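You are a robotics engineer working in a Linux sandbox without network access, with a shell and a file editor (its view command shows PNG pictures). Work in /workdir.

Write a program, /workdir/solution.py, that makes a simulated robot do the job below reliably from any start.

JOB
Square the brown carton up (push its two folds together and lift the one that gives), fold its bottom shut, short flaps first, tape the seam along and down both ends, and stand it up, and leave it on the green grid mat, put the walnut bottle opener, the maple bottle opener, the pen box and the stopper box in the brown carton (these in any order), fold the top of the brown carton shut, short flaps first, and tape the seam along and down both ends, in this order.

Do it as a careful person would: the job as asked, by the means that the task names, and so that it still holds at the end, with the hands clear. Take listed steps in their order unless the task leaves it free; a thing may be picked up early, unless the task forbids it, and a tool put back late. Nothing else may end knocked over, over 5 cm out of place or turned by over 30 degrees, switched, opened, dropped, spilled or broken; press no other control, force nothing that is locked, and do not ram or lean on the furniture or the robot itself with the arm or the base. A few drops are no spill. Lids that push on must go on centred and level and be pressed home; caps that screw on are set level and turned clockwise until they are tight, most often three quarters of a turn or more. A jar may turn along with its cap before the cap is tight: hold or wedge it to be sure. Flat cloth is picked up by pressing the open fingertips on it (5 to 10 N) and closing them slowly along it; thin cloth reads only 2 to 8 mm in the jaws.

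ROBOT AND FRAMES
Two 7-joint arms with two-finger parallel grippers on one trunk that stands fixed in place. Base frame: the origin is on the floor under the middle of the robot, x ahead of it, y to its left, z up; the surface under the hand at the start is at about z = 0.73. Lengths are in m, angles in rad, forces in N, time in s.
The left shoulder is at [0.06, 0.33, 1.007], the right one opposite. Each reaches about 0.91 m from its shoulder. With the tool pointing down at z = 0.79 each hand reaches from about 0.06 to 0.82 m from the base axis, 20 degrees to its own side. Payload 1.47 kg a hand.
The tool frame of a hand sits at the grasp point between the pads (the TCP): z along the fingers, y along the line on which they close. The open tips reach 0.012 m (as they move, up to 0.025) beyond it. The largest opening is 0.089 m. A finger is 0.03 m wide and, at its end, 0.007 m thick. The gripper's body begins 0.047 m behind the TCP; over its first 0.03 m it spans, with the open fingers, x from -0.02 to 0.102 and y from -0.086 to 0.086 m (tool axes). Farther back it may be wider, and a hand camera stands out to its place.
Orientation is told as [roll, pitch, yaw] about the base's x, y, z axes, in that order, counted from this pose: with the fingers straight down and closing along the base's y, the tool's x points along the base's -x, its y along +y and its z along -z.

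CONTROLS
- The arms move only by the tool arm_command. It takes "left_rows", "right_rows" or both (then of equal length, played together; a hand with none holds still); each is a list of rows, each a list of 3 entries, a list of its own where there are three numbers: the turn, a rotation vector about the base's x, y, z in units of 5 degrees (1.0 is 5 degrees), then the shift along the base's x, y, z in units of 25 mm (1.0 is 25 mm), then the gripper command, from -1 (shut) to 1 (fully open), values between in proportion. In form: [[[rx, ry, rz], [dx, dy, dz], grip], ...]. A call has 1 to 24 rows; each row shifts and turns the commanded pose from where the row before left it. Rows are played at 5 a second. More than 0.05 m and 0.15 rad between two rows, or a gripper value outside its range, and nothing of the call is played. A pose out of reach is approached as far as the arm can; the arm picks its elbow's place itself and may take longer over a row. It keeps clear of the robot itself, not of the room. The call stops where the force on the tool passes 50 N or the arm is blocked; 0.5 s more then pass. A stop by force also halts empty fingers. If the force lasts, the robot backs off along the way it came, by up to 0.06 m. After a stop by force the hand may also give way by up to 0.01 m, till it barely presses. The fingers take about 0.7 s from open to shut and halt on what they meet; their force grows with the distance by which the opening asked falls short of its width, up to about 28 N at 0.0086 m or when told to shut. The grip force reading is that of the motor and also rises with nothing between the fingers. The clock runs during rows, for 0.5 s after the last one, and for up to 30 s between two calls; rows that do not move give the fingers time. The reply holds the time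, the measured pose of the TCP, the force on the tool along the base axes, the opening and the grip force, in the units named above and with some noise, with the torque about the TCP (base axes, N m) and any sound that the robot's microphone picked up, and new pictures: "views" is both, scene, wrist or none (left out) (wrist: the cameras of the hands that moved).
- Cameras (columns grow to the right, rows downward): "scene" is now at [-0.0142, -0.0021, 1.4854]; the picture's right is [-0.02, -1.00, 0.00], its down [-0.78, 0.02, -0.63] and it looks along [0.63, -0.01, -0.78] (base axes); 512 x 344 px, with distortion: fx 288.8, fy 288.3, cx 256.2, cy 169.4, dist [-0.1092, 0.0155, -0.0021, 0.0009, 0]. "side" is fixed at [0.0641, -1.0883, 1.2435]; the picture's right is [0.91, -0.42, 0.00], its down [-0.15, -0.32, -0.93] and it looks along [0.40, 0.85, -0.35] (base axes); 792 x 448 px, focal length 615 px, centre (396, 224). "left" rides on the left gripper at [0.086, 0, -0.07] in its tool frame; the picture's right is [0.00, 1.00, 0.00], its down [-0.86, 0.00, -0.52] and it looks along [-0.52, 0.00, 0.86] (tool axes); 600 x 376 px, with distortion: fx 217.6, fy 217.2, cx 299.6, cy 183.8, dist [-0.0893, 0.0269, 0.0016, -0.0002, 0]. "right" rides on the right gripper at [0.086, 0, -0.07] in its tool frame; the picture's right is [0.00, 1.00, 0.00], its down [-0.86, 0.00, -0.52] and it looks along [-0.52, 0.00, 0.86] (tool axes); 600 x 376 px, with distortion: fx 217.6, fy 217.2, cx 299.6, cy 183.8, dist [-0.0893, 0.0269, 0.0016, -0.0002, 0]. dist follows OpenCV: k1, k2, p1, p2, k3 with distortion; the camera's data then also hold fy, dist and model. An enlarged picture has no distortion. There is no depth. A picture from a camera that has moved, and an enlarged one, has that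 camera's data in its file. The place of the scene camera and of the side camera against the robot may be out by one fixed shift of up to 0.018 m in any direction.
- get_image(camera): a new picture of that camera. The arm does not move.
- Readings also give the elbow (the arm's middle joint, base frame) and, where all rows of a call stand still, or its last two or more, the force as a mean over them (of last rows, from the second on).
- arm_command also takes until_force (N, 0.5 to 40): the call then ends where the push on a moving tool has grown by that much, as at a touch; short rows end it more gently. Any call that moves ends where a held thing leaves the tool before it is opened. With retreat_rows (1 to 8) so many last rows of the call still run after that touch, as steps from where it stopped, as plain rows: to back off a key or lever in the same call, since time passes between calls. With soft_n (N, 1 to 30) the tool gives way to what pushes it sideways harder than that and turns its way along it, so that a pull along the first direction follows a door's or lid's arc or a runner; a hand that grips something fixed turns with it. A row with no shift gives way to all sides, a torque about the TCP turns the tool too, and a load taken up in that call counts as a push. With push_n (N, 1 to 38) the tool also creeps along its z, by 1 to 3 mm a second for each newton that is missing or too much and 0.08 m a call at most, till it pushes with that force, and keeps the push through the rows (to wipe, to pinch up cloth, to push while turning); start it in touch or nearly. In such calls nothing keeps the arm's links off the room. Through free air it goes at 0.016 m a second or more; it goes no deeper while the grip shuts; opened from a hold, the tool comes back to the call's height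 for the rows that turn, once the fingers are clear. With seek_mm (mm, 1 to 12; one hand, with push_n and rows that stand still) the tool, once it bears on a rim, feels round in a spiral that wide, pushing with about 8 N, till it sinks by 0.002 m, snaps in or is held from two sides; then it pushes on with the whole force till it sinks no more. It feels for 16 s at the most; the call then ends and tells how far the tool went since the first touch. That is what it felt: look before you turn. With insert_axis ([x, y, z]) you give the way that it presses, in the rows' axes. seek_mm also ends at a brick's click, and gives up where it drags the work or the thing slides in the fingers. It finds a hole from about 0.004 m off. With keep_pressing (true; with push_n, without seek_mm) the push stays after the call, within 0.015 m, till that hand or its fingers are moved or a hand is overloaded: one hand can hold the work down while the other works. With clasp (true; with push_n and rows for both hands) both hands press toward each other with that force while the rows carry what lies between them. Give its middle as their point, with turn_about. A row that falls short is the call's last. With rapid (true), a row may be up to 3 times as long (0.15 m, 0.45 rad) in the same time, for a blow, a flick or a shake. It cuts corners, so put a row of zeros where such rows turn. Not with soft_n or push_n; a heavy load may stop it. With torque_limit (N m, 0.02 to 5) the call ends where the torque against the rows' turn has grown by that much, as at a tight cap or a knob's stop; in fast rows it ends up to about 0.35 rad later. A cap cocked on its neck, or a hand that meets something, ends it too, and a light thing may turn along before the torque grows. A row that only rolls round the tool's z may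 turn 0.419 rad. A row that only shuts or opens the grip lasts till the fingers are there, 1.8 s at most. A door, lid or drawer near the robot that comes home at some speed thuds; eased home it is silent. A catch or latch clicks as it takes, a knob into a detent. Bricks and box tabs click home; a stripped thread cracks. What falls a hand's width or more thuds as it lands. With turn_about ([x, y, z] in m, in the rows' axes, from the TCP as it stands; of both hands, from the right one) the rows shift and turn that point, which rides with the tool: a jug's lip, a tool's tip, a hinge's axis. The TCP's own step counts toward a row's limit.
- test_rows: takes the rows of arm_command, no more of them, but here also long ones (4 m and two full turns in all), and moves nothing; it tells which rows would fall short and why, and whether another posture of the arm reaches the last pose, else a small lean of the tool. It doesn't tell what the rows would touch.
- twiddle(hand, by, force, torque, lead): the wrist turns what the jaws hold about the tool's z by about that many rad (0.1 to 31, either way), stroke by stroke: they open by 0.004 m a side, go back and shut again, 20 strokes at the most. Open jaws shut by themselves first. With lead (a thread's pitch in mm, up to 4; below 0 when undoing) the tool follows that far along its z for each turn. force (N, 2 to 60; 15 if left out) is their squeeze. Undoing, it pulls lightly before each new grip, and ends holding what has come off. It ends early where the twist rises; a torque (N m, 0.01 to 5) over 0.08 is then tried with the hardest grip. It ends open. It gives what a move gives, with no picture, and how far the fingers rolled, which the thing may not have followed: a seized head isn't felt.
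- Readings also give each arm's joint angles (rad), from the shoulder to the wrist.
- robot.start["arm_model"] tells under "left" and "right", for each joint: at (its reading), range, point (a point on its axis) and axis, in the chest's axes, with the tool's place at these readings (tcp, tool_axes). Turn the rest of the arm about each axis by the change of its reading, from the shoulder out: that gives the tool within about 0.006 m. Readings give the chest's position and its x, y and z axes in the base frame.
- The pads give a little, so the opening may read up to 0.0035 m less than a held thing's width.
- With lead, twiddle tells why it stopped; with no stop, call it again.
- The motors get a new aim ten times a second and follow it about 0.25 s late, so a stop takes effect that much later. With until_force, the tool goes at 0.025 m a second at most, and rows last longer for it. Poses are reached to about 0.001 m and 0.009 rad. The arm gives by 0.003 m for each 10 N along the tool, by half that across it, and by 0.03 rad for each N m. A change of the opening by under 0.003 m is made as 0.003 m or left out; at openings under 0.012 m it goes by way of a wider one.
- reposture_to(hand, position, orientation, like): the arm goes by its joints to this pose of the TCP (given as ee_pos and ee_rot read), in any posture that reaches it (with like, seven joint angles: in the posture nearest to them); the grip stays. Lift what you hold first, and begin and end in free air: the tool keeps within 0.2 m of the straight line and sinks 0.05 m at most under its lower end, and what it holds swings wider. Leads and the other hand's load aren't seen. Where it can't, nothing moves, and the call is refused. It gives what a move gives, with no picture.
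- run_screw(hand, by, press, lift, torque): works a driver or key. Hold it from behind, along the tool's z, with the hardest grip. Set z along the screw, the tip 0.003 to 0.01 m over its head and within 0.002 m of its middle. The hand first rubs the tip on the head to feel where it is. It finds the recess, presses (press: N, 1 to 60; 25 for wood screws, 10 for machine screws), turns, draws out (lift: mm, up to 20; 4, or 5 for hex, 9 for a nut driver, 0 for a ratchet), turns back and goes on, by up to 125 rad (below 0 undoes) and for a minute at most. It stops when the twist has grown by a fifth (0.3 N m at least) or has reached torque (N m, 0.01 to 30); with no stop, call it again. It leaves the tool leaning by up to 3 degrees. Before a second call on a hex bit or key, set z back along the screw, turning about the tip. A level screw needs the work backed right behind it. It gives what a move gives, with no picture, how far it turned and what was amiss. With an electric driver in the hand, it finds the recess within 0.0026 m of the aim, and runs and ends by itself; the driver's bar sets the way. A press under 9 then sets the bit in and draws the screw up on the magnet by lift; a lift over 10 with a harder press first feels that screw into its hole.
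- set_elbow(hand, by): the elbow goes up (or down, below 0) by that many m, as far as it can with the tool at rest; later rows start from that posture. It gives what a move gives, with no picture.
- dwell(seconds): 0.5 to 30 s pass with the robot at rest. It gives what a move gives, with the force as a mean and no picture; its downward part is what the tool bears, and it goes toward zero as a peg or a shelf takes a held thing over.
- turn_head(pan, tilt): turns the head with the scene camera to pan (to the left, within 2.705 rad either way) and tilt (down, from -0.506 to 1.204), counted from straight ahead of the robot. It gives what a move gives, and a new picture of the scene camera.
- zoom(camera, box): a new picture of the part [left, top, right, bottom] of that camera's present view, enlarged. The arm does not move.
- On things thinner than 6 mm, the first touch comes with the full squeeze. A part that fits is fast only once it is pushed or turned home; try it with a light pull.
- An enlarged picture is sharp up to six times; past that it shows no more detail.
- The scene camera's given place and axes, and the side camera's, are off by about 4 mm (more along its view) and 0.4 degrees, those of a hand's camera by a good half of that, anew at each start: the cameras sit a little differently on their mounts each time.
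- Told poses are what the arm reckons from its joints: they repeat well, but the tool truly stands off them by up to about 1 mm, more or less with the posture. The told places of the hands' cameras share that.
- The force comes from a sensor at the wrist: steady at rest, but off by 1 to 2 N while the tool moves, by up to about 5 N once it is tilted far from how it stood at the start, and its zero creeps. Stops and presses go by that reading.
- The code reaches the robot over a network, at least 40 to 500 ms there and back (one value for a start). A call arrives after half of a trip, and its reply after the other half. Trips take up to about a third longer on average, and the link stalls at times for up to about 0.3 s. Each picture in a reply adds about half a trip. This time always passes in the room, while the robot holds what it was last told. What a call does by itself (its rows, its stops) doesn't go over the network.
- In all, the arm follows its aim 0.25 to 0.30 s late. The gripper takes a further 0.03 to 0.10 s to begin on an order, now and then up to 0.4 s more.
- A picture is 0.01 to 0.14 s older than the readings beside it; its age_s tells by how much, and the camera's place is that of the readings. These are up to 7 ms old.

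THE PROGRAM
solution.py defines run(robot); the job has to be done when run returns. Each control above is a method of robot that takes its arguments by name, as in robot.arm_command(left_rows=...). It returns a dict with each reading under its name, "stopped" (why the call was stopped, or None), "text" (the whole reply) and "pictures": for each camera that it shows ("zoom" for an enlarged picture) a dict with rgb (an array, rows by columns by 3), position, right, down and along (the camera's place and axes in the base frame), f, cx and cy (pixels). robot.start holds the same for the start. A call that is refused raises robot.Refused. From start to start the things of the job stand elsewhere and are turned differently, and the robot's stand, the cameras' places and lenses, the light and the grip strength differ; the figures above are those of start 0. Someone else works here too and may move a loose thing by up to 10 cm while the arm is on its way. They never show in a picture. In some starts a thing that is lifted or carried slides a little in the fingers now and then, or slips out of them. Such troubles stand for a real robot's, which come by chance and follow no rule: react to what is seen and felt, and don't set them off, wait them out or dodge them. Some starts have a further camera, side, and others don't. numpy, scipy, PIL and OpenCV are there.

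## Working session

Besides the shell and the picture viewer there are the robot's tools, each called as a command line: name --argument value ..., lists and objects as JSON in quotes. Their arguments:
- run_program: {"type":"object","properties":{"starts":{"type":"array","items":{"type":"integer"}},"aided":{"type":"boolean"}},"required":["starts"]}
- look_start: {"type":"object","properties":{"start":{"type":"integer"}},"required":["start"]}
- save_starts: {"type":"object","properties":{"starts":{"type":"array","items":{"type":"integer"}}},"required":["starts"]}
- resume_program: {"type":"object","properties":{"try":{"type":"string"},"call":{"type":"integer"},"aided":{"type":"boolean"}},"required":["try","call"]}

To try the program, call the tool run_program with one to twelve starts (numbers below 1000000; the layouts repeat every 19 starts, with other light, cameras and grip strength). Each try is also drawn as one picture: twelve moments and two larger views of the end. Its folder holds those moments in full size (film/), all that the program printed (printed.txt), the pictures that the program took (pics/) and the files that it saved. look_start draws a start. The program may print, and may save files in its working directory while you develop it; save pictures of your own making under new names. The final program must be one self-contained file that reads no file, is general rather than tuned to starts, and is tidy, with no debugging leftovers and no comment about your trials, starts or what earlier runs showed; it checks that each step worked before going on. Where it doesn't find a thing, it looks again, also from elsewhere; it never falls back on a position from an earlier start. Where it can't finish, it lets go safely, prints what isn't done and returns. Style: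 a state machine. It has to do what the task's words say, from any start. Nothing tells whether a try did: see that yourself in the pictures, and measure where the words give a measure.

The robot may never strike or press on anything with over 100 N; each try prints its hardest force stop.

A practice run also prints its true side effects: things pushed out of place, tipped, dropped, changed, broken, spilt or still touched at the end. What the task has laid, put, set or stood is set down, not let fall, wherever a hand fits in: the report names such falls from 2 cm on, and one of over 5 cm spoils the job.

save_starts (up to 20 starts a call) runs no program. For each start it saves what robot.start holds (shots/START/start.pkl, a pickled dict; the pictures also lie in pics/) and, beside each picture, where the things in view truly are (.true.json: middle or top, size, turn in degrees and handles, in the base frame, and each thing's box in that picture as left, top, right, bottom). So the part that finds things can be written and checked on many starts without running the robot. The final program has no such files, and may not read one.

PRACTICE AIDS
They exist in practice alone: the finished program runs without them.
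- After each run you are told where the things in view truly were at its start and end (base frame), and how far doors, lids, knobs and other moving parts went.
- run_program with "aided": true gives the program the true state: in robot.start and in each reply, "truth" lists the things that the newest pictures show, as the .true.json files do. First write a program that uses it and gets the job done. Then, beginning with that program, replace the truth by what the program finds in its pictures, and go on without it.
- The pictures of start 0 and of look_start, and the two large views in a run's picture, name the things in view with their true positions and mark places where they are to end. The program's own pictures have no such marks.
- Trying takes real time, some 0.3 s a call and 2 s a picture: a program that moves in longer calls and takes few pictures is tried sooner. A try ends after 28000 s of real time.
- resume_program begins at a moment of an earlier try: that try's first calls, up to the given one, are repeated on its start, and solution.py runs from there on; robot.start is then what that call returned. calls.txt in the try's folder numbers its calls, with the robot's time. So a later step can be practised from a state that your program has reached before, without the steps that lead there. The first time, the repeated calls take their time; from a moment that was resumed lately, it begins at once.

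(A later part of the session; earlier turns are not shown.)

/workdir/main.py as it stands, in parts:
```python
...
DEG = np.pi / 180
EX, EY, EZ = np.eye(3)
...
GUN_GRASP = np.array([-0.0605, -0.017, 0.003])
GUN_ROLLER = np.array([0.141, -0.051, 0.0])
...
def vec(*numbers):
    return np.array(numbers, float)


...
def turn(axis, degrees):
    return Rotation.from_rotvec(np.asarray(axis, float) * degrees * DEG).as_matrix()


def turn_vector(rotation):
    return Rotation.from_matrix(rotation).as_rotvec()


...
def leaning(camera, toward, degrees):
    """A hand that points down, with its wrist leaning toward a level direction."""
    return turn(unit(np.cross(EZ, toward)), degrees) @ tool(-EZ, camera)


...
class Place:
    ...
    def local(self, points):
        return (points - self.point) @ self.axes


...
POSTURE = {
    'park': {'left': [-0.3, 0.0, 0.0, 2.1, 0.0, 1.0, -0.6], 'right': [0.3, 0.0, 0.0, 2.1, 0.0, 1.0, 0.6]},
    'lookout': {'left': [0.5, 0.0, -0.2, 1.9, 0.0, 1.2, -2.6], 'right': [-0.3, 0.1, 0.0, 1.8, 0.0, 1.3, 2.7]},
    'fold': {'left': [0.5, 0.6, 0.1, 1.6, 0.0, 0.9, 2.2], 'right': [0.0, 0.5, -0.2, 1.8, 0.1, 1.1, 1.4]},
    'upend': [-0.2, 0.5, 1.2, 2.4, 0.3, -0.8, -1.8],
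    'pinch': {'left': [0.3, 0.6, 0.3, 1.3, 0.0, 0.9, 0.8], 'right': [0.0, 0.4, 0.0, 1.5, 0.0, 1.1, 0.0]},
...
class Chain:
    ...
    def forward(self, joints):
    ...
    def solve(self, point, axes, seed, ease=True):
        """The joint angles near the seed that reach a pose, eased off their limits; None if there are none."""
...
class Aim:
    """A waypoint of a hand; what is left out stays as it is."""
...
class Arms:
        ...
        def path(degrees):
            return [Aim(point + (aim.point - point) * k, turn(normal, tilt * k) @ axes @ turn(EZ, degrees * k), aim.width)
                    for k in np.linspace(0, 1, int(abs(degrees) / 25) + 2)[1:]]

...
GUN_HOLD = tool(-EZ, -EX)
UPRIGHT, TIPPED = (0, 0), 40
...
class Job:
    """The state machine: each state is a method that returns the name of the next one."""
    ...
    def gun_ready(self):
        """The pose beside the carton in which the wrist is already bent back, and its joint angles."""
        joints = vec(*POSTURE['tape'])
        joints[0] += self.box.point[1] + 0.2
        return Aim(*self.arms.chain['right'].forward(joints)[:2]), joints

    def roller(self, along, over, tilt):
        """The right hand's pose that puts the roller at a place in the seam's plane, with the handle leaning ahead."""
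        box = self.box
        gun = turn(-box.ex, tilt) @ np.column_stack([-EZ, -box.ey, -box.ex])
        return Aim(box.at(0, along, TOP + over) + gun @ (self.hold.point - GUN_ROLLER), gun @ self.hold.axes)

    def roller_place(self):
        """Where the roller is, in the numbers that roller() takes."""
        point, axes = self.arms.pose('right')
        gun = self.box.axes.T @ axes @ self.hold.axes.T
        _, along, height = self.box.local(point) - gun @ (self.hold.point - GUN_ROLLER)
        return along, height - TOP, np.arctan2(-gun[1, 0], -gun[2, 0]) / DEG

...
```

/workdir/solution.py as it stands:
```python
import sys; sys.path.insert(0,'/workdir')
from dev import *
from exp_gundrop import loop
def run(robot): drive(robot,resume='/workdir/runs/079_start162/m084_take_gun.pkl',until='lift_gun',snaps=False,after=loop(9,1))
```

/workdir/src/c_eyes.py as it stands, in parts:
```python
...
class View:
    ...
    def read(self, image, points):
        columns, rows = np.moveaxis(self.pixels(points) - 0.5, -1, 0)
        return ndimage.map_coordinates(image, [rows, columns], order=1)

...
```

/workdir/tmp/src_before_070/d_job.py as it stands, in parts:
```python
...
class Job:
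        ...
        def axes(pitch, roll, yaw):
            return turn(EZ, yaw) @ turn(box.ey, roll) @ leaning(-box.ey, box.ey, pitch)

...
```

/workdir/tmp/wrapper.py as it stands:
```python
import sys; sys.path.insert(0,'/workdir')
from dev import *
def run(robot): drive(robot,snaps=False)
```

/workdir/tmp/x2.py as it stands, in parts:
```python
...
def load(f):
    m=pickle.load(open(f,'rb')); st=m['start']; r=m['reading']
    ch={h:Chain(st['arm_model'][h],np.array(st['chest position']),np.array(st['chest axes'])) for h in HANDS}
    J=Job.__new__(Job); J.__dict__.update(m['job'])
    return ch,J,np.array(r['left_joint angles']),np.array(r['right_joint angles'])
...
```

View /workdir/runs/082_start162/film.png

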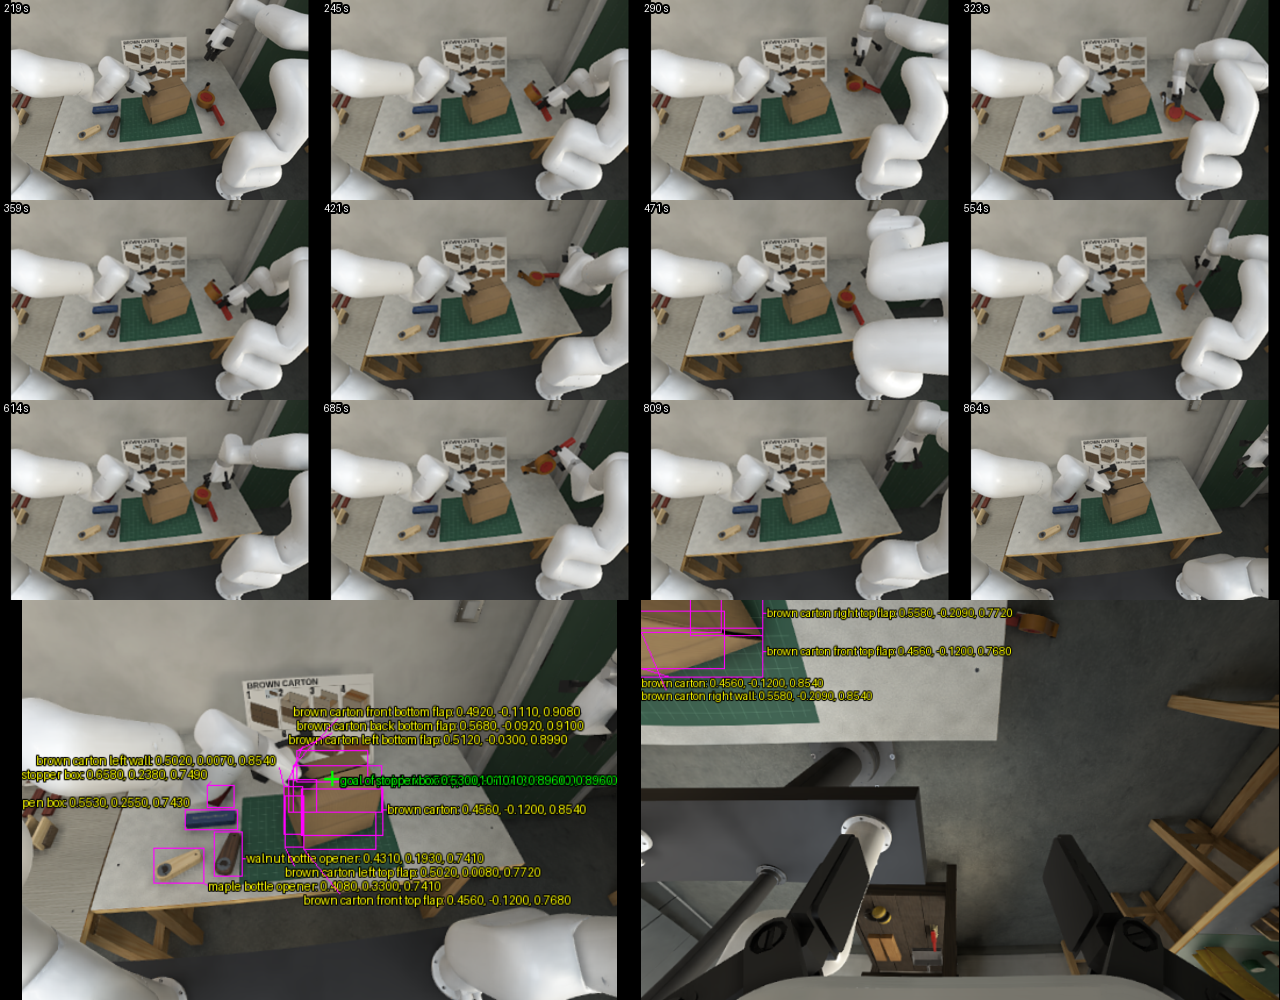

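```bash
cd /workdir && cat > tmp/ready.py <<'E'
import sys,pickle; sys.path.insert(0,'/workdir')
import numpy as np, main as M
from main import *
np.set_printoptions(precision=3,suppress=True)
for f in('runs/079_start162/m092_lift_gun.pkl','runs/079_start162/m292_lift_gun.pkl','runs/079_start154/m092_lift_gun.pkl','runs/079_start161/m289_lift_gun.pkl'):
    mem=pickle.load(open(f,'rb'))
    class R: start=dict(mem['start'],**mem['reading']); Refused=Exception
    j=M.Job(R); j.__dict__.update(mem['job']); j.hold=Aim(GUN_GRASP,GUN_HOLD)
    def rol(a):
        j.arms.pose=lambda h:(a.point,a.axes); g=a.axes@GUN_HOLD.T; p=a.point+g@(GUN_ROLLER-GUN_GRASP); c=a.point+g@(vec(0.036,0.009,0)-GUN_GRASP)
        return 'hand',a.point,'roller',p,'local',j.box.local(p),'roll',c,'tilt',round(j.roller_place()[2])
    print(f,j.box.point,'edge',round(j.mat.point[1]-0.58,3))
    r=j.gun_ready()[0]; print(' ready',*rol(r))
    key=np.r_[r.point+vec(0,0.06,0.02),-115,-170]; print(' key  ',*rol(Aim(key[:3],leaning(*(turn(EZ,y)@EX for y in key[3:]),TIPPED))))
    for k in((-0.1,0.07,0),(-0.24,0.04,-30),(-0.2056,0,-40)): print(' ',k,*rol(j.roller(*k)))
E
python3 tmp/ready.py
```

```text
runs/079_start162/m092_lift_gun.pkl [ 0.528 -0.101  0.854] edge -0.641
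 ready hand [ 0.638 -0.582  0.955] roller [ 0.717 -0.396  0.924] local [ 0.11  -0.332  0.07 ] roll [ 0.656 -0.498  0.903] tilt -70
 key   hand [ 0.638 -0.522  0.975] roller [ 0.722 -0.359  1.065] local [ 0.125 -0.297  0.211] roll [ 0.649 -0.424  0.994] tilt -115
  (-0.1, 0.07, 0) hand [ 0.558 -0.232  1.175] roller [ 0.553 -0.198  0.974] local [-0.   -0.1   0.12] roll [ 0.568 -0.257  1.079] tilt 0
  (-0.24, 0.04, -30) hand [ 0.617 -0.461  1.101] roller [ 0.587 -0.334  0.944] local [-0.   -0.24  0.09] roll [ 0.613 -0.435  1.005] tilt -30
  (-0.2056, 0, -40) hand [ 0.614 -0.452  1.036] roller [ 0.579 -0.301  0.904] local [-0.    -0.206  0.05 ] roll [ 0.607 -0.411  0.946] tilt -40
runs/079_start162/m292_lift_gun.pkl [ 0.519 -0.099  0.78 ] edge -0.641
 ready hand [ 0.638 -0.58   0.955] roller [ 0.717 -0.394  0.924] local [ 0.129 -0.331  0.144] roll [ 0.657 -0.497  0.903] tilt -70
 key   hand [ 0.638 -0.52   0.975] roller [ 0.723 -0.358  1.065] local [ 0.143 -0.297  0.285] roll [ 0.649 -0.423  0.994] tilt -115
  (-0.1, 0.07, 0) hand [ 0.545 -0.231  1.101] roller [ 0.54  -0.197  0.9  ] local [-0.   -0.1   0.12] roll [ 0.553 -0.255  1.005] tilt 0
  (-0.24, 0.04, -30) hand [ 0.596 -0.461  1.027] roller [ 0.571 -0.333  0.87 ] local [-0.   -0.24  0.09] roll [ 0.594 -0.435  0.931] tilt -30
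  (-0.2056, 0, -40) hand [ 0.594 -0.452  0.962] roller [ 0.563 -0.3    0.83 ] local [-0.    -0.206  0.05 ] roll [ 0.588 -0.411  0.872] tilt -40
runs/079_start154/m092_lift_gun.pkl [ 0.577 -0.191  0.854] edge -0.84
 ready hand [ 0.613 -0.632  0.955] roller [ 0.709 -0.454  0.924] local [ 0.065 -0.287  0.07 ] roll [ 0.639 -0.551  0.903] tilt -69
 key   hand [ 0.613 -0.572  0.975] roller [ 0.698 -0.409  1.065] local [ 0.065 -0.241  0.211] roll [ 0.624 -0.475  0.994] tilt -115
  (-0.1, 0.07, 0) hand [ 0.606 -0.322  1.175] roller [ 0.601 -0.288  0.974] local [-0.   -0.1   0.12] roll [ 0.615 -0.346  1.079] tilt 0
  (-0.24, 0.04, -30) hand [ 0.663 -0.551  1.101] roller [ 0.634 -0.424  0.944] local [-0.   -0.24  0.09] roll [ 0.659 -0.525  1.005] tilt -30
  (-0.2056, 0, -40) hand [ 0.66  -0.542  1.036] roller [ 0.626 -0.39   0.904] local [-0.    -0.206  0.05 ] roll [ 0.653 -0.501  0.946] tilt -40
runs/079_start161/m289_lift_gun.pkl [ 0.539 -0.178  0.78 ] edge -0.84
 ready hand [ 0.617 -0.625  0.955] roller [ 0.71  -0.445  0.924] local [ 0.106 -0.299  0.144] roll [ 0.641 -0.543  0.903] tilt -69
 key   hand [ 0.617 -0.565  0.975] roller [ 0.701 -0.402  1.065] local [ 0.108 -0.255  0.285] roll [ 0.628 -0.467  0.995] tilt -115
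  (-0.1, 0.07, 0) hand [ 0.566 -0.309  1.101] roller [ 0.561 -0.275  0.9  ] local [-0.   -0.1   0.12] roll [ 0.575 -0.334  1.005] tilt 0
  (-0.24, 0.04, -30) hand [ 0.619 -0.539  1.027] roller [ 0.593 -0.412  0.87 ] local [-0.   -0.24  0.09] roll [ 0.617 -0.513  0.931] tilt -30
  (-0.2056, 0, -40) hand [ 0.617 -0.53   0.962] roller [ 0.585 -0.378  0.83 ] local [-0.    -0.206  0.05 ] roll [ 0.611 -0.489  0.872] tilt -40
```

```bash
cd /workdir && cat > tmp/ready2.py <<'E'
import sys,pickle; sys.path.insert(0,'/workdir')
import numpy as np, main as M
from main import *
np.set_printoptions(precision=2,suppress=True,linewidth=200)
def track(ch,q,aims):
    out=[]
    for a in aims:
        p0,R0=ch.forward(q)[:2]; tw=turn_vector(a.axes@R0.T); n=int(max(np.linalg.norm(a.point-p0)/0.005,np.linalg.norm(tw)/0.02))+1
        for k in np.linspace(0,1,n+1)[1:]:
            p=p0+(a.point-p0)*k; R=turn(tw,k/DEG)@R0
            for _ in range(3):
                t,r,J,_=ch.forward(q); e=np.r_[p-t,0.3*turn_vector(R@r.T)]; q=q+np.linalg.pinv(J)@e
        out.append(q)
    return out
for f in('runs/079_start162/m092_lift_gun.pkl','runs/079_start162/m292_lift_gun.pkl','runs/079_start154/m092_lift_gun.pkl','runs/079_start159/m291_lift_gun.pkl'):
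    mem=pickle.load(open(f,'rb'))
    class R: start=dict(mem['start'],**mem['reading']); Refused=Exception
    j=M.Job(R); j.__dict__.update(mem['job']); j.hold=Aim(GUN_GRASP,GUN_HOLD); ch=j.arms.chain['right']
    print(f,j.box.point)
    path=[j.roller(*k) for k in((-0.2056,0,-40),(-0.125,-0.043,-40),(-0.12,0.018,-10),(-0.04,0.012,10),(0.1,0.012,65),(0.125,-0.043,70),(0.125,-0.043,35),(0.15,-0.04,60),(0.15,0.03,60),(0.05,0.07,40),(-0.1,0.07,0))]
    old,qo=j.gun_ready()
    p,ax=ch.forward(vec(*POSTURE['tape']))[:2]; p[1]=j.box.point[1]-0.36; qn=track(ch,vec(*POSTURE['tape']),[Aim(p,ax)])[0]
    for nm,q,tail in(('old',qo,[j.roller(-0.24,0.04,-30),old]),('new',qn,[j.roller(-0.18,0.04,-25),Aim(p,ax)])):
        t=track(ch,q,path+tail); print(' ',nm,q,'wall',t[1],'end',t[5],'back',t[-1])
    print('  solve',ch.solve(p,ax,vec(*POSTURE['tape']),ease=False))
E
python3 tmp/ready2.py
```

```text
runs/079_start162/m092_lift_gun.pkl [ 0.53 -0.1   0.85]
  old [-0.2   0.38 -0.2   2.32  0.05 -0.7   1.3 ] wall [-0.21  0.49 -0.16  2.48 -0.6  -1.47  0.86] end [ 1.04  0.97  0.34  1.61  0.94 -1.46 -1.86] back [ 0.08  0.42 -0.55  2.32 -0.1  -0.7   1.53]
  new [ 0.19  0.3  -0.13  2.43  0.79 -0.81  0.96] wall [-0.13  0.5  -0.24  2.47 -0.6  -1.49  0.9 ] end [ 1.09  0.95  0.28  1.62  0.98 -1.43 -1.83] back [ 0.55  0.34 -0.53  2.45  0.71 -0.74  1.11]
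  solve [ 0.21  0.3  -0.15  2.43  0.78 -0.81  0.97]
runs/079_start162/m292_lift_gun.pkl [ 0.52 -0.1   0.78]
  old [-0.2   0.38 -0.2   2.32  0.05 -0.7   1.3 ] wall [-0.18  0.74 -0.16  2.46 -0.51 -1.67  0.77] end [ 1.21  1.15  0.12  1.47  1.06 -1.4  -1.73] back [-0.08  0.39 -0.35  2.32 -0.01 -0.7   1.39]
  new [ 0.19  0.3  -0.13  2.43  0.79 -0.81  0.96] wall [-0.09  0.76 -0.25  2.45 -0.49 -1.7   0.82] end [ 1.27  1.15  0.04  1.48  1.11 -1.36 -1.7 ] back [ 0.36  0.31 -0.31  2.44  0.77 -0.78  1.02]
  solve [ 0.21  0.3  -0.15  2.43  0.79 -0.81  0.96]
runs/079_start154/m092_lift_gun.pkl [ 0.58 -0.19  0.85]
  old [-0.29  0.38 -0.2   2.32  0.05 -0.7   1.3 ] wall [-0.42  0.63 -0.15  2.15 -0.79 -1.37  1.02] end [ 0.87  0.81  0.28  1.96  0.81 -1.45 -1.65] back [-0.08  0.41 -0.46  2.32 -0.05 -0.7   1.46]
  new [-0.05  0.32 -0.19  2.43  0.41 -0.75  1.13] wall [-0.36  0.64 -0.21  2.15 -0.78 -1.4   1.04] end [ 0.92  0.8   0.23  1.96  0.83 -1.42 -1.62] back [ 0.19  0.34 -0.46  2.44  0.33 -0.73  1.26]
  solve [-0.03  0.32 -0.2   2.43  0.4  -0.75  1.14]
runs/079_start159/m291_lift_gun.pkl [ 0.59 -0.15  0.78]
  old [-0.25  0.38 -0.2   2.32  0.05 -0.7   1.3 ] wall [-0.29  0.84 -0.16  2.12 -0.63 -1.49  0.9 ] end [ 1.13  1.07 -0.    1.69  0.93 -1.33 -1.53] back [-0.18  0.39 -0.29  2.32  0.02 -0.7   1.35]
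  new [ 0.06  0.3  -0.17  2.44  0.58 -0.78  1.05] wall [-0.23  0.85 -0.23  2.12 -0.61 -1.51  0.94] end [ 1.19  1.07 -0.08  1.7   0.96 -1.29 -1.49] back [ 0.15  0.31 -0.27  2.45  0.55 -0.76  1.09]
  solve [ 0.08  0.3  -0.19  2.44  0.57 -0.77  1.06]
```

```bash
cd /workdir && python3 - <<'E'
s=open('tmp/ready2.py').read()
s=s.replace("p,ax=ch.forward(vec(*POSTURE['tape']))[:2]; p[1]=j.box.point[1]-0.36; qn=track(ch,vec(*POSTURE['tape']),[Aim(p,ax)])[0]","qn=vec(*POSTURE['tape']); qn[0]+=0.1+1.7*(j.box.point[1]+0.2); p,ax=ch.forward(qn)[:2]; g=ax@GUN_HOLD.T; print('  hand',p,'roller',j.box.local(p+g@(GUN_ROLLER-GUN_GRASP)),p+g@(GUN_ROLLER-GUN_GRASP))")
s=s.replace("    print('  solve',ch.solve(p,ax,vec(*POSTURE['tape']),ease=False))\n","")
open('tmp/ready3.py','w').write(s)
E
python3 tmp/ready3.py
```

```text
runs/079_start162/m092_lift_gun.pkl [ 0.53 -0.1   0.85]
  hand [ 0.67 -0.48  0.95] roller [ 0.14 -0.22  0.07] [ 0.72 -0.28  0.92]
  old [-0.2   0.38 -0.2   2.32  0.05 -0.7   1.3 ] wall [-0.21  0.49 -0.16  2.48 -0.6  -1.47  0.86] end [ 1.04  0.97  0.34  1.61  0.94 -1.46 -1.86] back [ 0.08  0.42 -0.55  2.32 -0.1  -0.7   1.53]
  new [-0.03  0.38 -0.2   2.32  0.05 -0.7   1.3 ] wall [-0.15  0.5  -0.23  2.47 -0.6  -1.48  0.89] end [ 1.08  0.96  0.29  1.62  0.97 -1.43 -1.84] back [ 0.23  0.42 -0.53  2.32 -0.08 -0.7   1.51]
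runs/079_start162/m292_lift_gun.pkl [ 0.52 -0.1   0.78]
  hand [ 0.67 -0.48  0.95] roller [ 0.16 -0.22  0.14] [ 0.72 -0.28  0.92]
  old [-0.2   0.38 -0.2   2.32  0.05 -0.7   1.3 ] wall [-0.18  0.74 -0.16  2.46 -0.51 -1.67  0.77] end [ 1.21  1.15  0.12  1.47  1.06 -1.4  -1.73] back [-0.08  0.39 -0.35  2.32 -0.01 -0.7   1.39]
  new [-0.03  0.38 -0.2   2.32  0.05 -0.7   1.3 ] wall [-0.12  0.75 -0.22  2.45 -0.5  -1.69  0.81] end [ 1.25  1.15  0.06  1.47  1.09 -1.37 -1.71] back [ 0.08  0.39 -0.33  2.32 -0.   -0.7   1.38]
runs/079_start154/m092_lift_gun.pkl [ 0.58 -0.19  0.85]
  hand [ 0.64 -0.57  0.95] roller [ 0.09 -0.22  0.07] [ 0.72 -0.38  0.92]
  old [-0.29  0.38 -0.2   2.32  0.05 -0.7   1.3 ] wall [-0.42  0.63 -0.15  2.15 -0.79 -1.37  1.02] end [ 0.87  0.81  0.28  1.96  0.81 -1.45 -1.65] back [-0.08  0.41 -0.46  2.32 -0.05 -0.7   1.46]
  new [-0.18  0.38 -0.2   2.32  0.05 -0.7   1.3 ] wall [-0.38  0.64 -0.19  2.15 -0.79 -1.39  1.03] end [ 0.9   0.8   0.25  1.96  0.83 -1.43 -1.63] back [ 0.01  0.4  -0.44  2.32 -0.05 -0.7   1.45]
runs/079_start159/m291_lift_gun.pkl [ 0.59 -0.15  0.78]
  hand [ 0.66 -0.53  0.95] roller [ 0.08 -0.22  0.14] [ 0.72 -0.34  0.92]
  old [-0.25  0.38 -0.2   2.32  0.05 -0.7   1.3 ] wall [-0.29  0.84 -0.16  2.12 -0.63 -1.49  0.9 ] end [ 1.13  1.07 -0.    1.69  0.93 -1.33 -1.53] back [-0.18  0.39 -0.29  2.32  0.02 -0.7   1.35]
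  new [-0.12  0.38 -0.2   2.32  0.05 -0.7   1.3 ] wall [-0.25  0.84 -0.2   2.12 -0.62 -1.5   0.93] end [ 1.17  1.06 -0.05  1.69  0.95 -1.3  -1.5 ] back [-0.06  0.39 -0.27  2.32  0.02 -0.7   1.34]
```

```bash
cd /workdir && cp tmp/wrapper.py solution.py
```

```text
(no output)
```

run_program --starts '[164,165,166,167,168,169,170,171,172,173,174,175]' --aided true

```text
start 164: the program ran to its end; ended at 985 s after 369 calls; force stops 0; side effects: none; picture: runs/083_start164/film.png
truly, at the start (base frame, m): brown carton middle [0.538, -0.185, 0.732], turned -90.0 degrees; green grid mat top [0.538, -0.26, 0.73], turned -90.0 degrees; walnut bottle opener middle [0.473, 0.005, 0.741], turned -90.0 degrees; brown carton inside top [0.496, -0.185, 0.808], turned -90.0 degrees; maple bottle opener middle [0.477, 0.143, 0.741], turned 144.0 degrees; pen box middle [0.603, 0.055, 0.743], turned -180.0 degrees; stopper box middle [0.738, 0.028, 0.749], turned -173.0 degrees; brown carton back bottom flap middle [0.452, -0.335, 0.741], turned to 0.0 degrees (shut 90.0, open 0.0); brown carton back wall middle [0.538, -0.335, 0.741], turned to 178.0 degrees (shut 90.0, open 0.0); brown carton right bottom flap middle [0.456, -0.37, 0.734], turned to -0.0 degrees (shut 90.0, open 0.0); brown carton right wall middle [0.538, -0.37, 0.734], turned to 2.0 degrees (shut 90.0, open 0.0); brown carton back top flap middle [0.624, -0.335, 0.741], turned to 0.0 degrees (shut 90.0, open 0.0); brown carton front bottom flap middle [0.452, -0.185, 0.732], turned to 0.0 degrees (shut 90.0, open 0.0); brown carton right top flap middle [0.62, -0.37, 0.734], turned to -0.0 degrees (shut 90.0, open 0.0); brown carton left bottom flap middle [0.456, -0.15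, 0.738], turned to 0.0 degrees (shut 90.0, open 0.0); brown carton left wall middle [0.538, -0.15, 0.738], turned to 2.0 degrees (shut 90.0, open 0.0)
truly, at the end (base frame, m): brown carton middle [0.617, -0.153, 0.78], turned -77.0 degrees; green grid mat top [0.538, -0.26, 0.73], turned -90.0 degrees; walnut bottle opener middle [0.539, -0.205, 0.77], turned -160.0 degrees; brown carton inside top [0.542, -0.17, 0.738], turned -77.0 degrees; maple bottle opener middle [0.538, -0.209, 0.748], turned 19.0 degrees; pen box middle [0.532, -0.191, 0.793], turned -160.0 degrees; stopper box middle [0.558, -0.114, 0.756], turned 108.0 degrees; red tape gun middle [0.561, -0.573, 0.759], turned 5.0 degrees; catcher bottom middle [0.588, 0.577, 0.762], turned -90.0 degrees; notched catcher side middle [0.588, 0.625, 0.766], turned -90.0 degrees; notched catcher side middle [0.588, 0.673, 0.766], turned -90.0 degrees
truly, parts that move: brown carton back bottom flap turns from 90 (shut) to 0 (open) degrees: 0 at the start, -14.5 to 90.3 on the way, 90 at the end; brown carton back wall turns from 90 (shut) to 0 (open) degrees: 178 at the start, 45 to 178 on the way, 90.1 at the end; brown carton right bottom flap turns from 90 (shut) to 0 (open) degrees: -0 at the start, -0.8 to 91.2 on the way, 89.7 at the end; brown carton right wall turns from 90 (shut) to 0 (open) degrees: 2 at the start, 2 to 135 on the way, 89.9 at the end; brown carton back top flap turns from 90 (shut) to 0 (open) degrees: 0 at the start, -2.4 to 90.3 on the way, 90.2 at the end; brown carton front bottom flap turns from 90 (shut) to 0 (open) degrees: 0 at the start, 0 to 90.3 on the way, 90 at the end; brown carton right top flap turns from 90 (shut) to 0 (open) degrees: -0 at the start, -0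 to 92 on the way, 89.9 at the end; brown carton left bottom flap turns from 90 (shut) to 0 (open) degrees: 0 at the start, -0.3 to 90.8 on the way, 89.7 at the end
0:survey 11:find_things 16:make_room 17:square 36:upend 45:overfold 54:short_flaps 63:long_flaps 71:shut 76:take_gun 84:lift_gun 89:first_end 109:seam 117:last_end 122:down_end 129:leave_seam 134:put_gun 144:check_tape 152:turn_over 168:seek_good 175:pick 182:stow 194:pick 201:fetch 207:pick 214:stow 227:pick 234:stow 250:pick 257:stow 270:short_flaps 279:long_flaps 287:shut 292:take_gun 300:lift_gun 305:first_end 324:seam 333:last_end 338:down_end 344:leave_seam 349:put_gun 359:check_tape 367:finish !! The job is done.
real 1252

start 165: the program ran to its end; ended at 205 s after 115 calls; force stops 1, the hardest at 50 N; side effects: none; picture: runs/083_start165/film.png
truly, at the start (base frame, m): brown carton middle [0.569, -0.078, 0.732], turned -110.0 degrees; green grid mat top [0.588, -0.11, 0.73], turned -90.0 degrees; walnut bottle opener middle [0.505, 0.165, 0.741], turned -121.0 degrees; brown carton inside top [0.529, -0.064, 0.808], turned -110.0 degrees; maple bottle opener middle [0.491, 0.307, 0.741], turned 119.0 degrees; pen box middle [0.669, 0.28, 0.743], turned -5.0 degrees; stopper box middle [0.789, 0.199, 0.749], turned 59.0 degrees; brown carton back bottom flap middle [0.436, -0.19, 0.741], turned to 0.0 degrees (shut 90.0, open 0.0); brown carton front bottom flap middle [0.488, -0.049, 0.732], turned to 0.0 degrees (shut 90.0, open 0.0); brown carton left bottom flap middle [0.503, -0.017, 0.738], turned to 0.0 degrees (shut 90.0, open 0.0); brown carton back wall middle [0.518, -0.219, 0.741], turned to 178.0 degrees (shut 90.0, open 0.0); brown carton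 right bottom flap middle [0.428, -0.224, 0.734], turned to -0.0 degrees (shut 90.0, open 0.0); brown carton left wall middle [0.581, -0.045, 0.738], turned to 2.0 degrees (shut 90.0, open 0.0); brown carton back top flap middle [0.599, -0.248, 0.741], turned to 0.0 degrees (shut 90.0, open 0.0); brown carton front top flap middle [0.65, -0.108, 0.732], turned to 0.0 degrees (shut 90.0, open 0.0); brown carton left top flap middle [0.658, -0.073, 0.738], turned to 0.0 degrees (shut 90.0, open 0.0)
truly, at the end (base frame, m): brown carton middle [0.665, -0.005, 0.854], turned -103.0 degrees; green grid mat top [0.588, -0.11, 0.73], turned -90.0 degrees; walnut bottle opener middle [0.505, 0.165, 0.741], turned -121.0 degrees; brown carton inside top [0.591, 0.013, 0.812], turned -103.0 degrees; maple bottle opener middle [0.491, 0.307, 0.741], turned 119.0 degrees; pen box middle [0.669, 0.28, 0.743], turned -5.0 degrees; stopper box middle [0.789, 0.199, 0.749], turned 59.0 degrees
truly, parts that move: brown carton back bottom flap turns from 90 (shut) to 0 (open) degrees: 0 at the start, 0 to 0.9 on the way, 0.9 at the end; brown carton front bottom flap turns from 90 (shut) to 0 (open) degrees: 0 at the start, 0 to 0.1 on the way, 0.1 at the end; brown carton left bottom flap turns from 90 (shut) to 0 (open) degrees: 0 at the start, 0 to 0 on the way, 0 at the end; brown carton back wall turns from 90 (shut) to 0 (open) degrees: 178 at the start, 128.9 to 178 on the way, 153 at the end; brown carton right bottom flap turns from 90 (shut) to 0 (open) degrees: -0 at the start, -0 to -0 on the way, -0 at the end; brown carton left wall turns from 90 (shut) to 0 (open) degrees: 2 at the start, 2 to 51.1 on the way, 51.1 at the end; brown carton back top flap turns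 from 90 (shut) to 0 (open) degrees: 0 at the start, 0 to 0 on the way, -0 at the end; brown carton front top flap turns from 90 (shut) to 0 (open) degrees: 0 at the start, 0 to 0 on the way, 0 at the end
0:survey 11:find_things 16:make_room 17:square !! square: stopped in row 21 (right hand): the force on the tool passed its limit at 50 N (the readings are from after the stop); the commanded pose is now the measured one
27:review 32:overfold !! overfold: the standing carton was not found
35:review 39:overfold !! overfold: the standing carton was not found
42:review 46:overfold !! overfold: the standing carton was not found
49:review 53:overfold !! overfold: the standing carton was not found
56:review 60:overfold !! overfold: the standing carton was not found
63:review 67:overfold !! overfold: the standing carton was not found
70:review 74:overfold !! overfold: the standing carton was not found
77:review 81:overfold !! overfold: the standing carton was not found
84:review 88:overfold !! overfold: the standing carton was not found
91:review 95:overfold !! overfold: the standing carton was not found
98:review 102:overfold !! overfold: the standing carton was not found
105:review 109:overfold !! overfold: the standing carton was not found
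112:review 112:give_up !! Not done: square the carton; fold and tape its bottom; stand it up on the mat; put the maple bottle opener in; put the stopper box in; put the walnut bottle opener in; put the pen box in; fold and tape its top; leave the tape gun in its place
real 344

start 166: the program ran to its end; ended at 824 s after 362 calls; force stops 0; side effects: none; picture: runs/083_start166/film.png
truly, at the start (base frame, m): brown carton middle [0.586, -0.155, 0.732], turned -87.0 degrees; green grid mat top [0.538, -0.21, 0.73], turned -90.0 degrees; walnut bottle opener middle [0.539, 0.045, 0.741], turned -98.0 degrees; brown carton inside top [0.544, -0.156, 0.808], turned -87.0 degrees; maple bottle opener middle [0.526, 0.178, 0.741], turned 73.0 degrees; pen box middle [0.702, 0.049, 0.743], turned -106.0 degrees; stopper box middle [0.723, 0.208, 0.749], turned 49.0 degrees; brown carton back bottom flap middle [0.506, -0.308, 0.741], turned to 0.0 degrees (shut 90.0, open 0.0); brown carton right bottom flap middle [0.512, -0.343, 0.734], turned to -0.0 degrees (shut 90.0, open 0.0); brown carton back wall middle [0.592, -0.304, 0.741], turned to 178.0 degrees (shut 90.0, open 0.0); brown carton right wall middle [0.594, -0.34, 0.734], turned to 2.0 degrees (shut 90.0, open 0.0); brown carton front bottom flap middle [0.5, -0.158, 0.732], turned to 0.0 degrees (shut 90.0, open 0.0); brown carton left bottom flap middle [0.502, -0.123, 0.738], turned to 0.0 degrees (shut 90.0, open 0.0); red tape gun middle [0.572, -0.496, 0.759], turned 30.0 degrees; brown carton back top flap middle [0.679, -0.3, 0.741], turned to 0.0 degrees (shut 90.0, open 0.0); brown carton left wall middle [0.584, -0.119, 0.738], turned to 2.0 degrees (shut 90.0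, open 0.0)
truly, at the end (base frame, m): brown carton middle [0.623, -0.132, 0.78], turned -77.0 degrees; green grid mat top [0.538, -0.21, 0.73], turned -90.0 degrees; walnut bottle opener middle [0.547, -0.186, 0.77], turned -159.0 degrees; brown carton inside top [0.548, -0.149, 0.738], turned -77.0 degrees; maple bottle opener middle [0.547, -0.19, 0.748], turned 22.0 degrees; pen box middle [0.54, -0.17, 0.793], turned -160.0 degrees; stopper box middle [0.565, -0.096, 0.756], turned 109.0 degrees; red tape gun middle [0.572, -0.497, 0.759], turned 30.0 degrees; catcher bottom middle [0.588, 0.627, 0.762], turned -90.0 degrees
truly, parts that move: brown carton back bottom flap turns from 90 (shut) to 0 (open) degrees: 0 at the start, -12.9 to 90.3 on the way, 90 at the end; brown carton right bottom flap turns from 90 (shut) to 0 (open) degrees: -0 at the start, -0.3 to 91.3 on the way, 89.7 at the end; brown carton back wall turns from 90 (shut) to 0 (open) degrees: 178 at the start, 45.8 to 178 on the way, 90.3 at the end; brown carton right wall turns from 90 (shut) to 0 (open) degrees: 2 at the start, 2 to 134.2 on the way, 89.7 at the end; brown carton front bottom flap turns from 90 (shut) to 0 (open) degrees: 0 at the start, 0 to 90.3 on the way, 90 at the end; brown carton left bottom flap turns from 90 (shut) to 0 (open) degrees: 0 at the start, -0.3 to 91.8 on the way, 89.7 at the end; brown carton back top flap turns from 90 (shut) to 0 (open) degrees: 0 at the start, -1.7 to 90.3 on the way, 90.1 at the end; brown carton left wall turns from 90 (shut) to 0 (open) degrees: 2 at the start, 2 to 134.2 on the way, 89.7 at the end
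0:survey 11:find_things 16:make_room 25:make_room 26:square 45:upend 54:overfold 62:short_flaps 71:long_flaps 79:shut 83:take_gun 91:lift_gun 96:first_end 117:seam 124:last_end 129:down_end 136:leave_seam 141:put_gun 151:check_tape 159:turn_over 175:seek_good 182:pick 189:stow 201:pick 208:stow 221:pick 228:stow 240:pick 247:stow 260:short_flaps 269:long_flaps 277:shut 282:take_gun 290:lift_gun 295:first_end 317:seam 326:last_end 330:down_end 336:leave_seam 342:put_gun 352:check_tape 360:finish !! The job is done.
real 1117

start 167: the program ran to its end; ended at 875 s after 375 calls; force stops 0; side effects: none; picture: runs/083_start167/film.png
truly, at the start (base frame, m): brown carton middle [0.588, -0.135, 0.732], turned -90.0 degrees; green grid mat top [0.588, -0.21, 0.73], turned -90.0 degrees; walnut bottle opener middle [0.578, 0.137, 0.741], turned -4.0 degrees; brown carton inside top [0.546, -0.135, 0.808], turned -90.0 degrees; maple bottle opener middle [0.493, 0.168, 0.741], turned -161.0 degrees; pen box middle [0.653, 0.105, 0.743], turned -180.0 degrees; stopper box middle [0.766, 0.155, 0.749], turned -45.0 degrees; brown carton back bottom flap middle [0.502, -0.285, 0.741], turned to 0.0 degrees (shut 90.0, open 0.0); brown carton back wall middle [0.588, -0.285, 0.741], turned to 178.0 degrees (shut 90.0, open 0.0); brown carton front bottom flap middle [0.502, -0.135, 0.732], turned to 0.0 degrees (shut 90.0, open 0.0); brown carton left bottom flap middle [0.506, -0.1, 0.738], turned to 0.0 degrees (shut 90.0, open 0.0); brown carton left wall middle [0.588, -0.1, 0.738], turned to 2.0 degrees (shut 90.0, open 0.0); brown carton back top flap middle [0.674, -0.285, 0.741], turned to 0.0 degrees (shut 90.0, open 0.0); brown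 carton front top flap middle [0.674, -0.135, 0.732], turned to 0.0 degrees (shut 90.0, open 0.0); brown carton left top flap middle [0.67, -0.1, 0.738], turned to 0.0 degrees (shut 90.0, open 0.0); red tape gun middle [0.612, -0.523, 0.759], turned 5.0 degrees
truly, at the end (base frame, m): brown carton middle [0.611, -0.131, 0.78], turned -76.0 degrees; green grid mat top [0.588, -0.21, 0.73], turned -90.0 degrees; walnut bottle opener middle [0.534, -0.186, 0.77], turned 16.0 degrees; brown carton inside top [0.537, -0.15, 0.738], turned -76.0 degrees; maple bottle opener middle [0.536, -0.189, 0.748], turned -158.0 degrees; pen box middle [0.528, -0.171, 0.793], turned -158.0 degrees; stopper box middle [0.556, -0.091, 0.756], turned -69.0 degrees
truly, parts that move: brown carton back bottom flap turns from 90 (shut) to 0 (open) degrees: 0 at the start, -12.1 to 90.3 on the way, 90 at the end; brown carton back wall turns from 90 (shut) to 0 (open) degrees: 178 at the start, 45.5 to 178 on the way, 90.2 at the end; brown carton front bottom flap turns from 90 (shut) to 0 (open) degrees: 0 at the start, 0 to 90.3 on the way, 90 at the end; brown carton left bottom flap turns from 90 (shut) to 0 (open) degrees: 0 at the start, -0.5 to 90.8 on the way, 89.7 at the end; brown carton left wall turns from 90 (shut) to 0 (open) degrees: 2 at the start, 2 to 134.5 on the way, 89.8 at the end; brown carton back top flap turns from 90 (shut) to 0 (open) degrees: 0 at the start, -1.7 to 90.3 on the way, 90.2 at the end; brown carton front top flap turns from 90 (shut) to 0 (open) degrees: 0 at the start, -1.5 to 90.3 on the way, 90.2 at the end; brown carton left top flap turns from 90 (shut) to 0 (open) degrees: 0 at the start, -1.4 to 91.1 on the way, 89.8 at the end
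0:survey 13:find_things 18:make_room 19:square 38:upend 48:overfold 56:short_flaps 65:long_flaps 73:shut 78:take_gun 86:lift_gun 91:first_end 110:seam 116:last_end 121:down_end 128:leave_seam 133:put_gun 143:check_tape 151:turn_over 167:seek_good 174:pick 181:stow 193:pick 200:fetch !! fetch: the stopper box slipped out of the left hand
204:review_goods 204:review_carton 209:seek_good 216:pick 223:stow 236:pick 243:stow 255:pick 262:stow 275:short_flaps 284:long_flaps 292:shut 297:take_gun 305:lift_gun 310:first_end 330:seam 339:last_end 343:down_end 349:leave_seam 355:put_gun 365:check_tape 373:finish !! The job is done.
real 1161

start 168: the program ran to its end; ended at 883 s after 376 calls; force stops 0; side effects: none; picture: runs/083_start168/film.png
truly, at the start (base frame, m): brown carton middle [0.514, -0.198, 0.732], turned -82.0 degrees; green grid mat top [0.538, -0.16, 0.73], turned -90.0 degrees; walnut bottle opener middle [0.45, 0.081, 0.741], turned -125.0 degrees; brown carton inside top [0.472, -0.203, 0.808], turned -82.0 degrees; maple bottle opener middle [0.536, 0.315, 0.741], turned 5.0 degrees; pen box middle [0.73, 0.128, 0.743], turned -8.0 degrees; stopper box middle [0.844, 0.06, 0.749], turned 179.0 degrees; brown carton back wall middle [0.533, -0.346, 0.741], turned to 178.0 degrees (shut 90.0, open 0.0); brown carton back top flap middle [0.619, -0.335, 0.741], turned to 0.0 degrees (shut 90.0, open 0.0); brown carton back bottom flap middle [0.448, -0.357, 0.741], turned to 0.0 degrees (shut 90.0, open 0.0); red tape gun middle [0.558, -0.504, 0.759], turned -16.0 degrees; brown carton front top flap middle [0.599, -0.186, 0.732], turned to 0.0 degrees (shut 90.0, open 0.0); brown carton left wall middle [0.509,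 -0.163, 0.738], turned to 2.0 degrees (shut 90.0, open 0.0); brown carton front bottom flap middle [0.428, -0.209, 0.732], turned to 0.0 degrees (shut 90.0, open 0.0); brown carton left top flap middle [0.591, -0.152, 0.738], turned to 0.0 degrees (shut 90.0, open 0.0); brown carton left bottom flap middle [0.427, -0.174, 0.738], turned to 0.0 degrees (shut 90.0, open 0.0)
truly, at the end (base frame, m): brown carton middle [0.617, -0.134, 0.78], turned -79.0 degrees; green grid mat top [0.538, -0.16, 0.73], turned -90.0 degrees; walnut bottle opener middle [0.538, -0.193, 0.77], turned -161.0 degrees; brown carton inside top [0.542, -0.15, 0.738], turned -79.0 degrees; maple bottle opener middle [0.539, -0.195, 0.748], turned 15.0 degrees; pen box middle [0.533, -0.179, 0.794], turned 18.0 degrees; stopper box middle [0.563, -0.094, 0.756], turned 108.0 degrees; red tape gun middle [0.565, -0.506, 0.759], turned -16.0 degrees
truly, parts that move: brown carton back wall turns from 90 (shut) to 0 (open) degrees: 178 at the start, 45.5 to 178 on the way, 90.2 at the end; brown carton back top flap turns from 90 (shut) to 0 (open) degrees: 0 at the start, -2 to 90.3 on the way, 90.2 at the end; brown carton back bottom flap turns from 90 (shut) to 0 (open) degrees: 0 at the start, -12.9 to 90.3 on the way, 90 at the end; brown carton front top flap turns from 90 (shut) to 0 (open) degrees: 0 at the start, -1.5 to 90.3 on the way, 90.2 at the end; brown carton left wall turns from 90 (shut) to 0 (open) degrees: 2 at the start, 2 to 134.5 on the way, 89.8 at the end; brown carton front bottom flap turns from 90 (shut) to 0 (open) degrees: 0 at the start, 0 to 90.3 on the way, 90 at the end; brown carton left top flap turns from 90 (shut) to 0 (open) degrees: 0 at the start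, -1.4 to 91.2 on the way, 89.8 at the end; brown carton left bottom flap turns from 90 (shut) to 0 (open) degrees: 0 at the start, -0.3 to 91.3 on the way, 89.7 at the end
0:survey 11:find_things 16:make_room 25:make_room 26:square 45:upend 55:overfold 63:short_flaps 72:long_flaps 80:shut 85:take_gun 93:lift_gun 98:first_end 119:seam 126:last_end 131:down_end 136:leave_seam 141:put_gun 151:check_tape 159:turn_over 175:seek_good 182:pick 189:stow 201:pick 208:fetch 215:pick 222:stow 237:pick 244:stow 256:pick 263:stow 276:short_flaps 285:long_flaps 293:shut 298:take_gun 306:lift_gun 311:first_end 331:seam 340:last_end 345:down_end 351:leave_seam 356:put_gun 366:check_tape 374:finish !! The job is done.
real 1220

start 169: the program ran to its end; ended at 894 s after 371 calls; force stops 0; side effects: none; picture: runs/083_start169/film.png
truly, at the start (base frame, m): brown carton middle [0.558, -0.138, 0.732], turned -100.0 degrees; green grid mat top [0.538, -0.21, 0.73], turned -90.0 degrees; walnut bottle opener middle [0.436, 0.069, 0.741], turned -105.0 degrees; brown carton inside top [0.516, -0.13, 0.808], turned -100.0 degrees; maple bottle opener middle [0.436, 0.166, 0.741], turned -80.0 degrees; pen box middle [0.614, 0.157, 0.743], turned 104.0 degrees; stopper box middle [0.677, 0.031, 0.749], turned -78.0 degrees; brown carton back bottom flap middle [0.447, -0.27, 0.741], turned to 0.0 degrees (shut 90.0, open 0.0); brown carton back wall middle [0.532, -0.285, 0.741], turned to 178.0 degrees (shut 90.0, open 0.0); brown carton right bottom flap middle [0.444, -0.306, 0.734], turned to -0.0 degrees (shut 90.0, open 0.0); brown carton right wall middle [0.526, -0.32, 0.734], turned to 2.0 degrees (shut 90.0, open 0.0); brown carton front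 bottom flap middle [0.473, -0.123, 0.732], turned to 0.0 degrees (shut 90.0, open 0.0); brown carton left bottom flap middle [0.483, -0.089, 0.738], turned to 0.0 degrees (shut 90.0, open 0.0); brown carton back top flap middle [0.617, -0.3, 0.741], turned to 0.0 degrees (shut 90.0, open 0.0); brown carton left wall middle [0.564, -0.103, 0.738], turned to 2.0 degrees (shut 90.0, open 0.0); brown carton right top flap middle [0.607, -0.334, 0.734], turned to -0.0 degrees (shut 90.0, open 0.0)
truly, at the end (base frame, m): brown carton middle [0.614, -0.149, 0.78], turned -77.0 degrees; green grid mat top [0.538, -0.21, 0.73], turned -90.0 degrees; walnut bottle opener middle [0.541, -0.208, 0.77], turned -162.0 degrees; brown carton inside top [0.54, -0.166, 0.738], turned -77.0 degrees; maple bottle opener middle [0.538, -0.21, 0.748], turned -160.0 degrees; pen box middle [0.532, -0.195, 0.794], turned 20.0 degrees; stopper box middle [0.561, -0.108, 0.756], turned 108.0 degrees; red tape gun middle [0.561, -0.522, 0.759], turned 5.0 degrees; catcher bottom middle [0.588, 0.627, 0.762], turned -90.0 degrees
truly, parts that move: brown carton back bottom flap turns from 90 (shut) to 0 (open) degrees: 0 at the start, -14.1 to 90.3 on the way, 90 at the end; brown carton back wall turns from 90 (shut) to 0 (open) degrees: 178 at the start, 45.7 to 178 on the way, 90.2 at the end; brown carton right bottom flap turns from 90 (shut) to 0 (open) degrees: -0 at the start, -0.5 to 90.8 on the way, 89.7 at the end; brown carton right wall turns from 90 (shut) to 0 (open) degrees: 2 at the start, 2 to 134.3 on the way, 89.8 at the end; brown carton front bottom flap turns from 90 (shut) to 0 (open) degrees: 0 at the start, 0 to 90.3 on the way, 90 at the end; brown carton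 left bottom flap turns from 90 (shut) to 0 (open) degrees: 0 at the start, 0 to 90 on the way, 89.7 at the end; brown carton back top flap turns from 90 (shut) to 0 (open) degrees: 0 at the start, -2.3 to 90.3 on the way, 90.2 at the end; brown carton left wall turns from 90 (shut) to 0 (open) degrees: 2 at the start, 2 to 134.3 on the way, 89.8 at the end
0:survey 11:find_things 16:make_room 17:square 36:upend 45:overfold 54:short_flaps 63:long_flaps 71:shut 76:take_gun 84:lift_gun 89:first_end 108:seam 116:last_end 121:down_end 127:leave_seam 133:put_gun 143:check_tape 151:turn_over 167:seek_good 174:pick 181:stow 193:pick 200:stow 213:pick 220:stow 232:pick !! pick: a hand met something on its way
238:review_goods 238:review_carton 243:seek_good 250:pick 257:stow 270:short_flaps 279:long_flaps 287:shut 292:take_gun 300:lift_gun 305:first_end 325:seam 334:last_end 339:down_end 345:leave_seam 351:put_gun 361:check_tape 369:finish !! The job is done.
real 1236

start 170: the program ran to its end; ended at 927 s after 397 calls; force stops 0; side effects: none; picture: runs/083_start170/film.png
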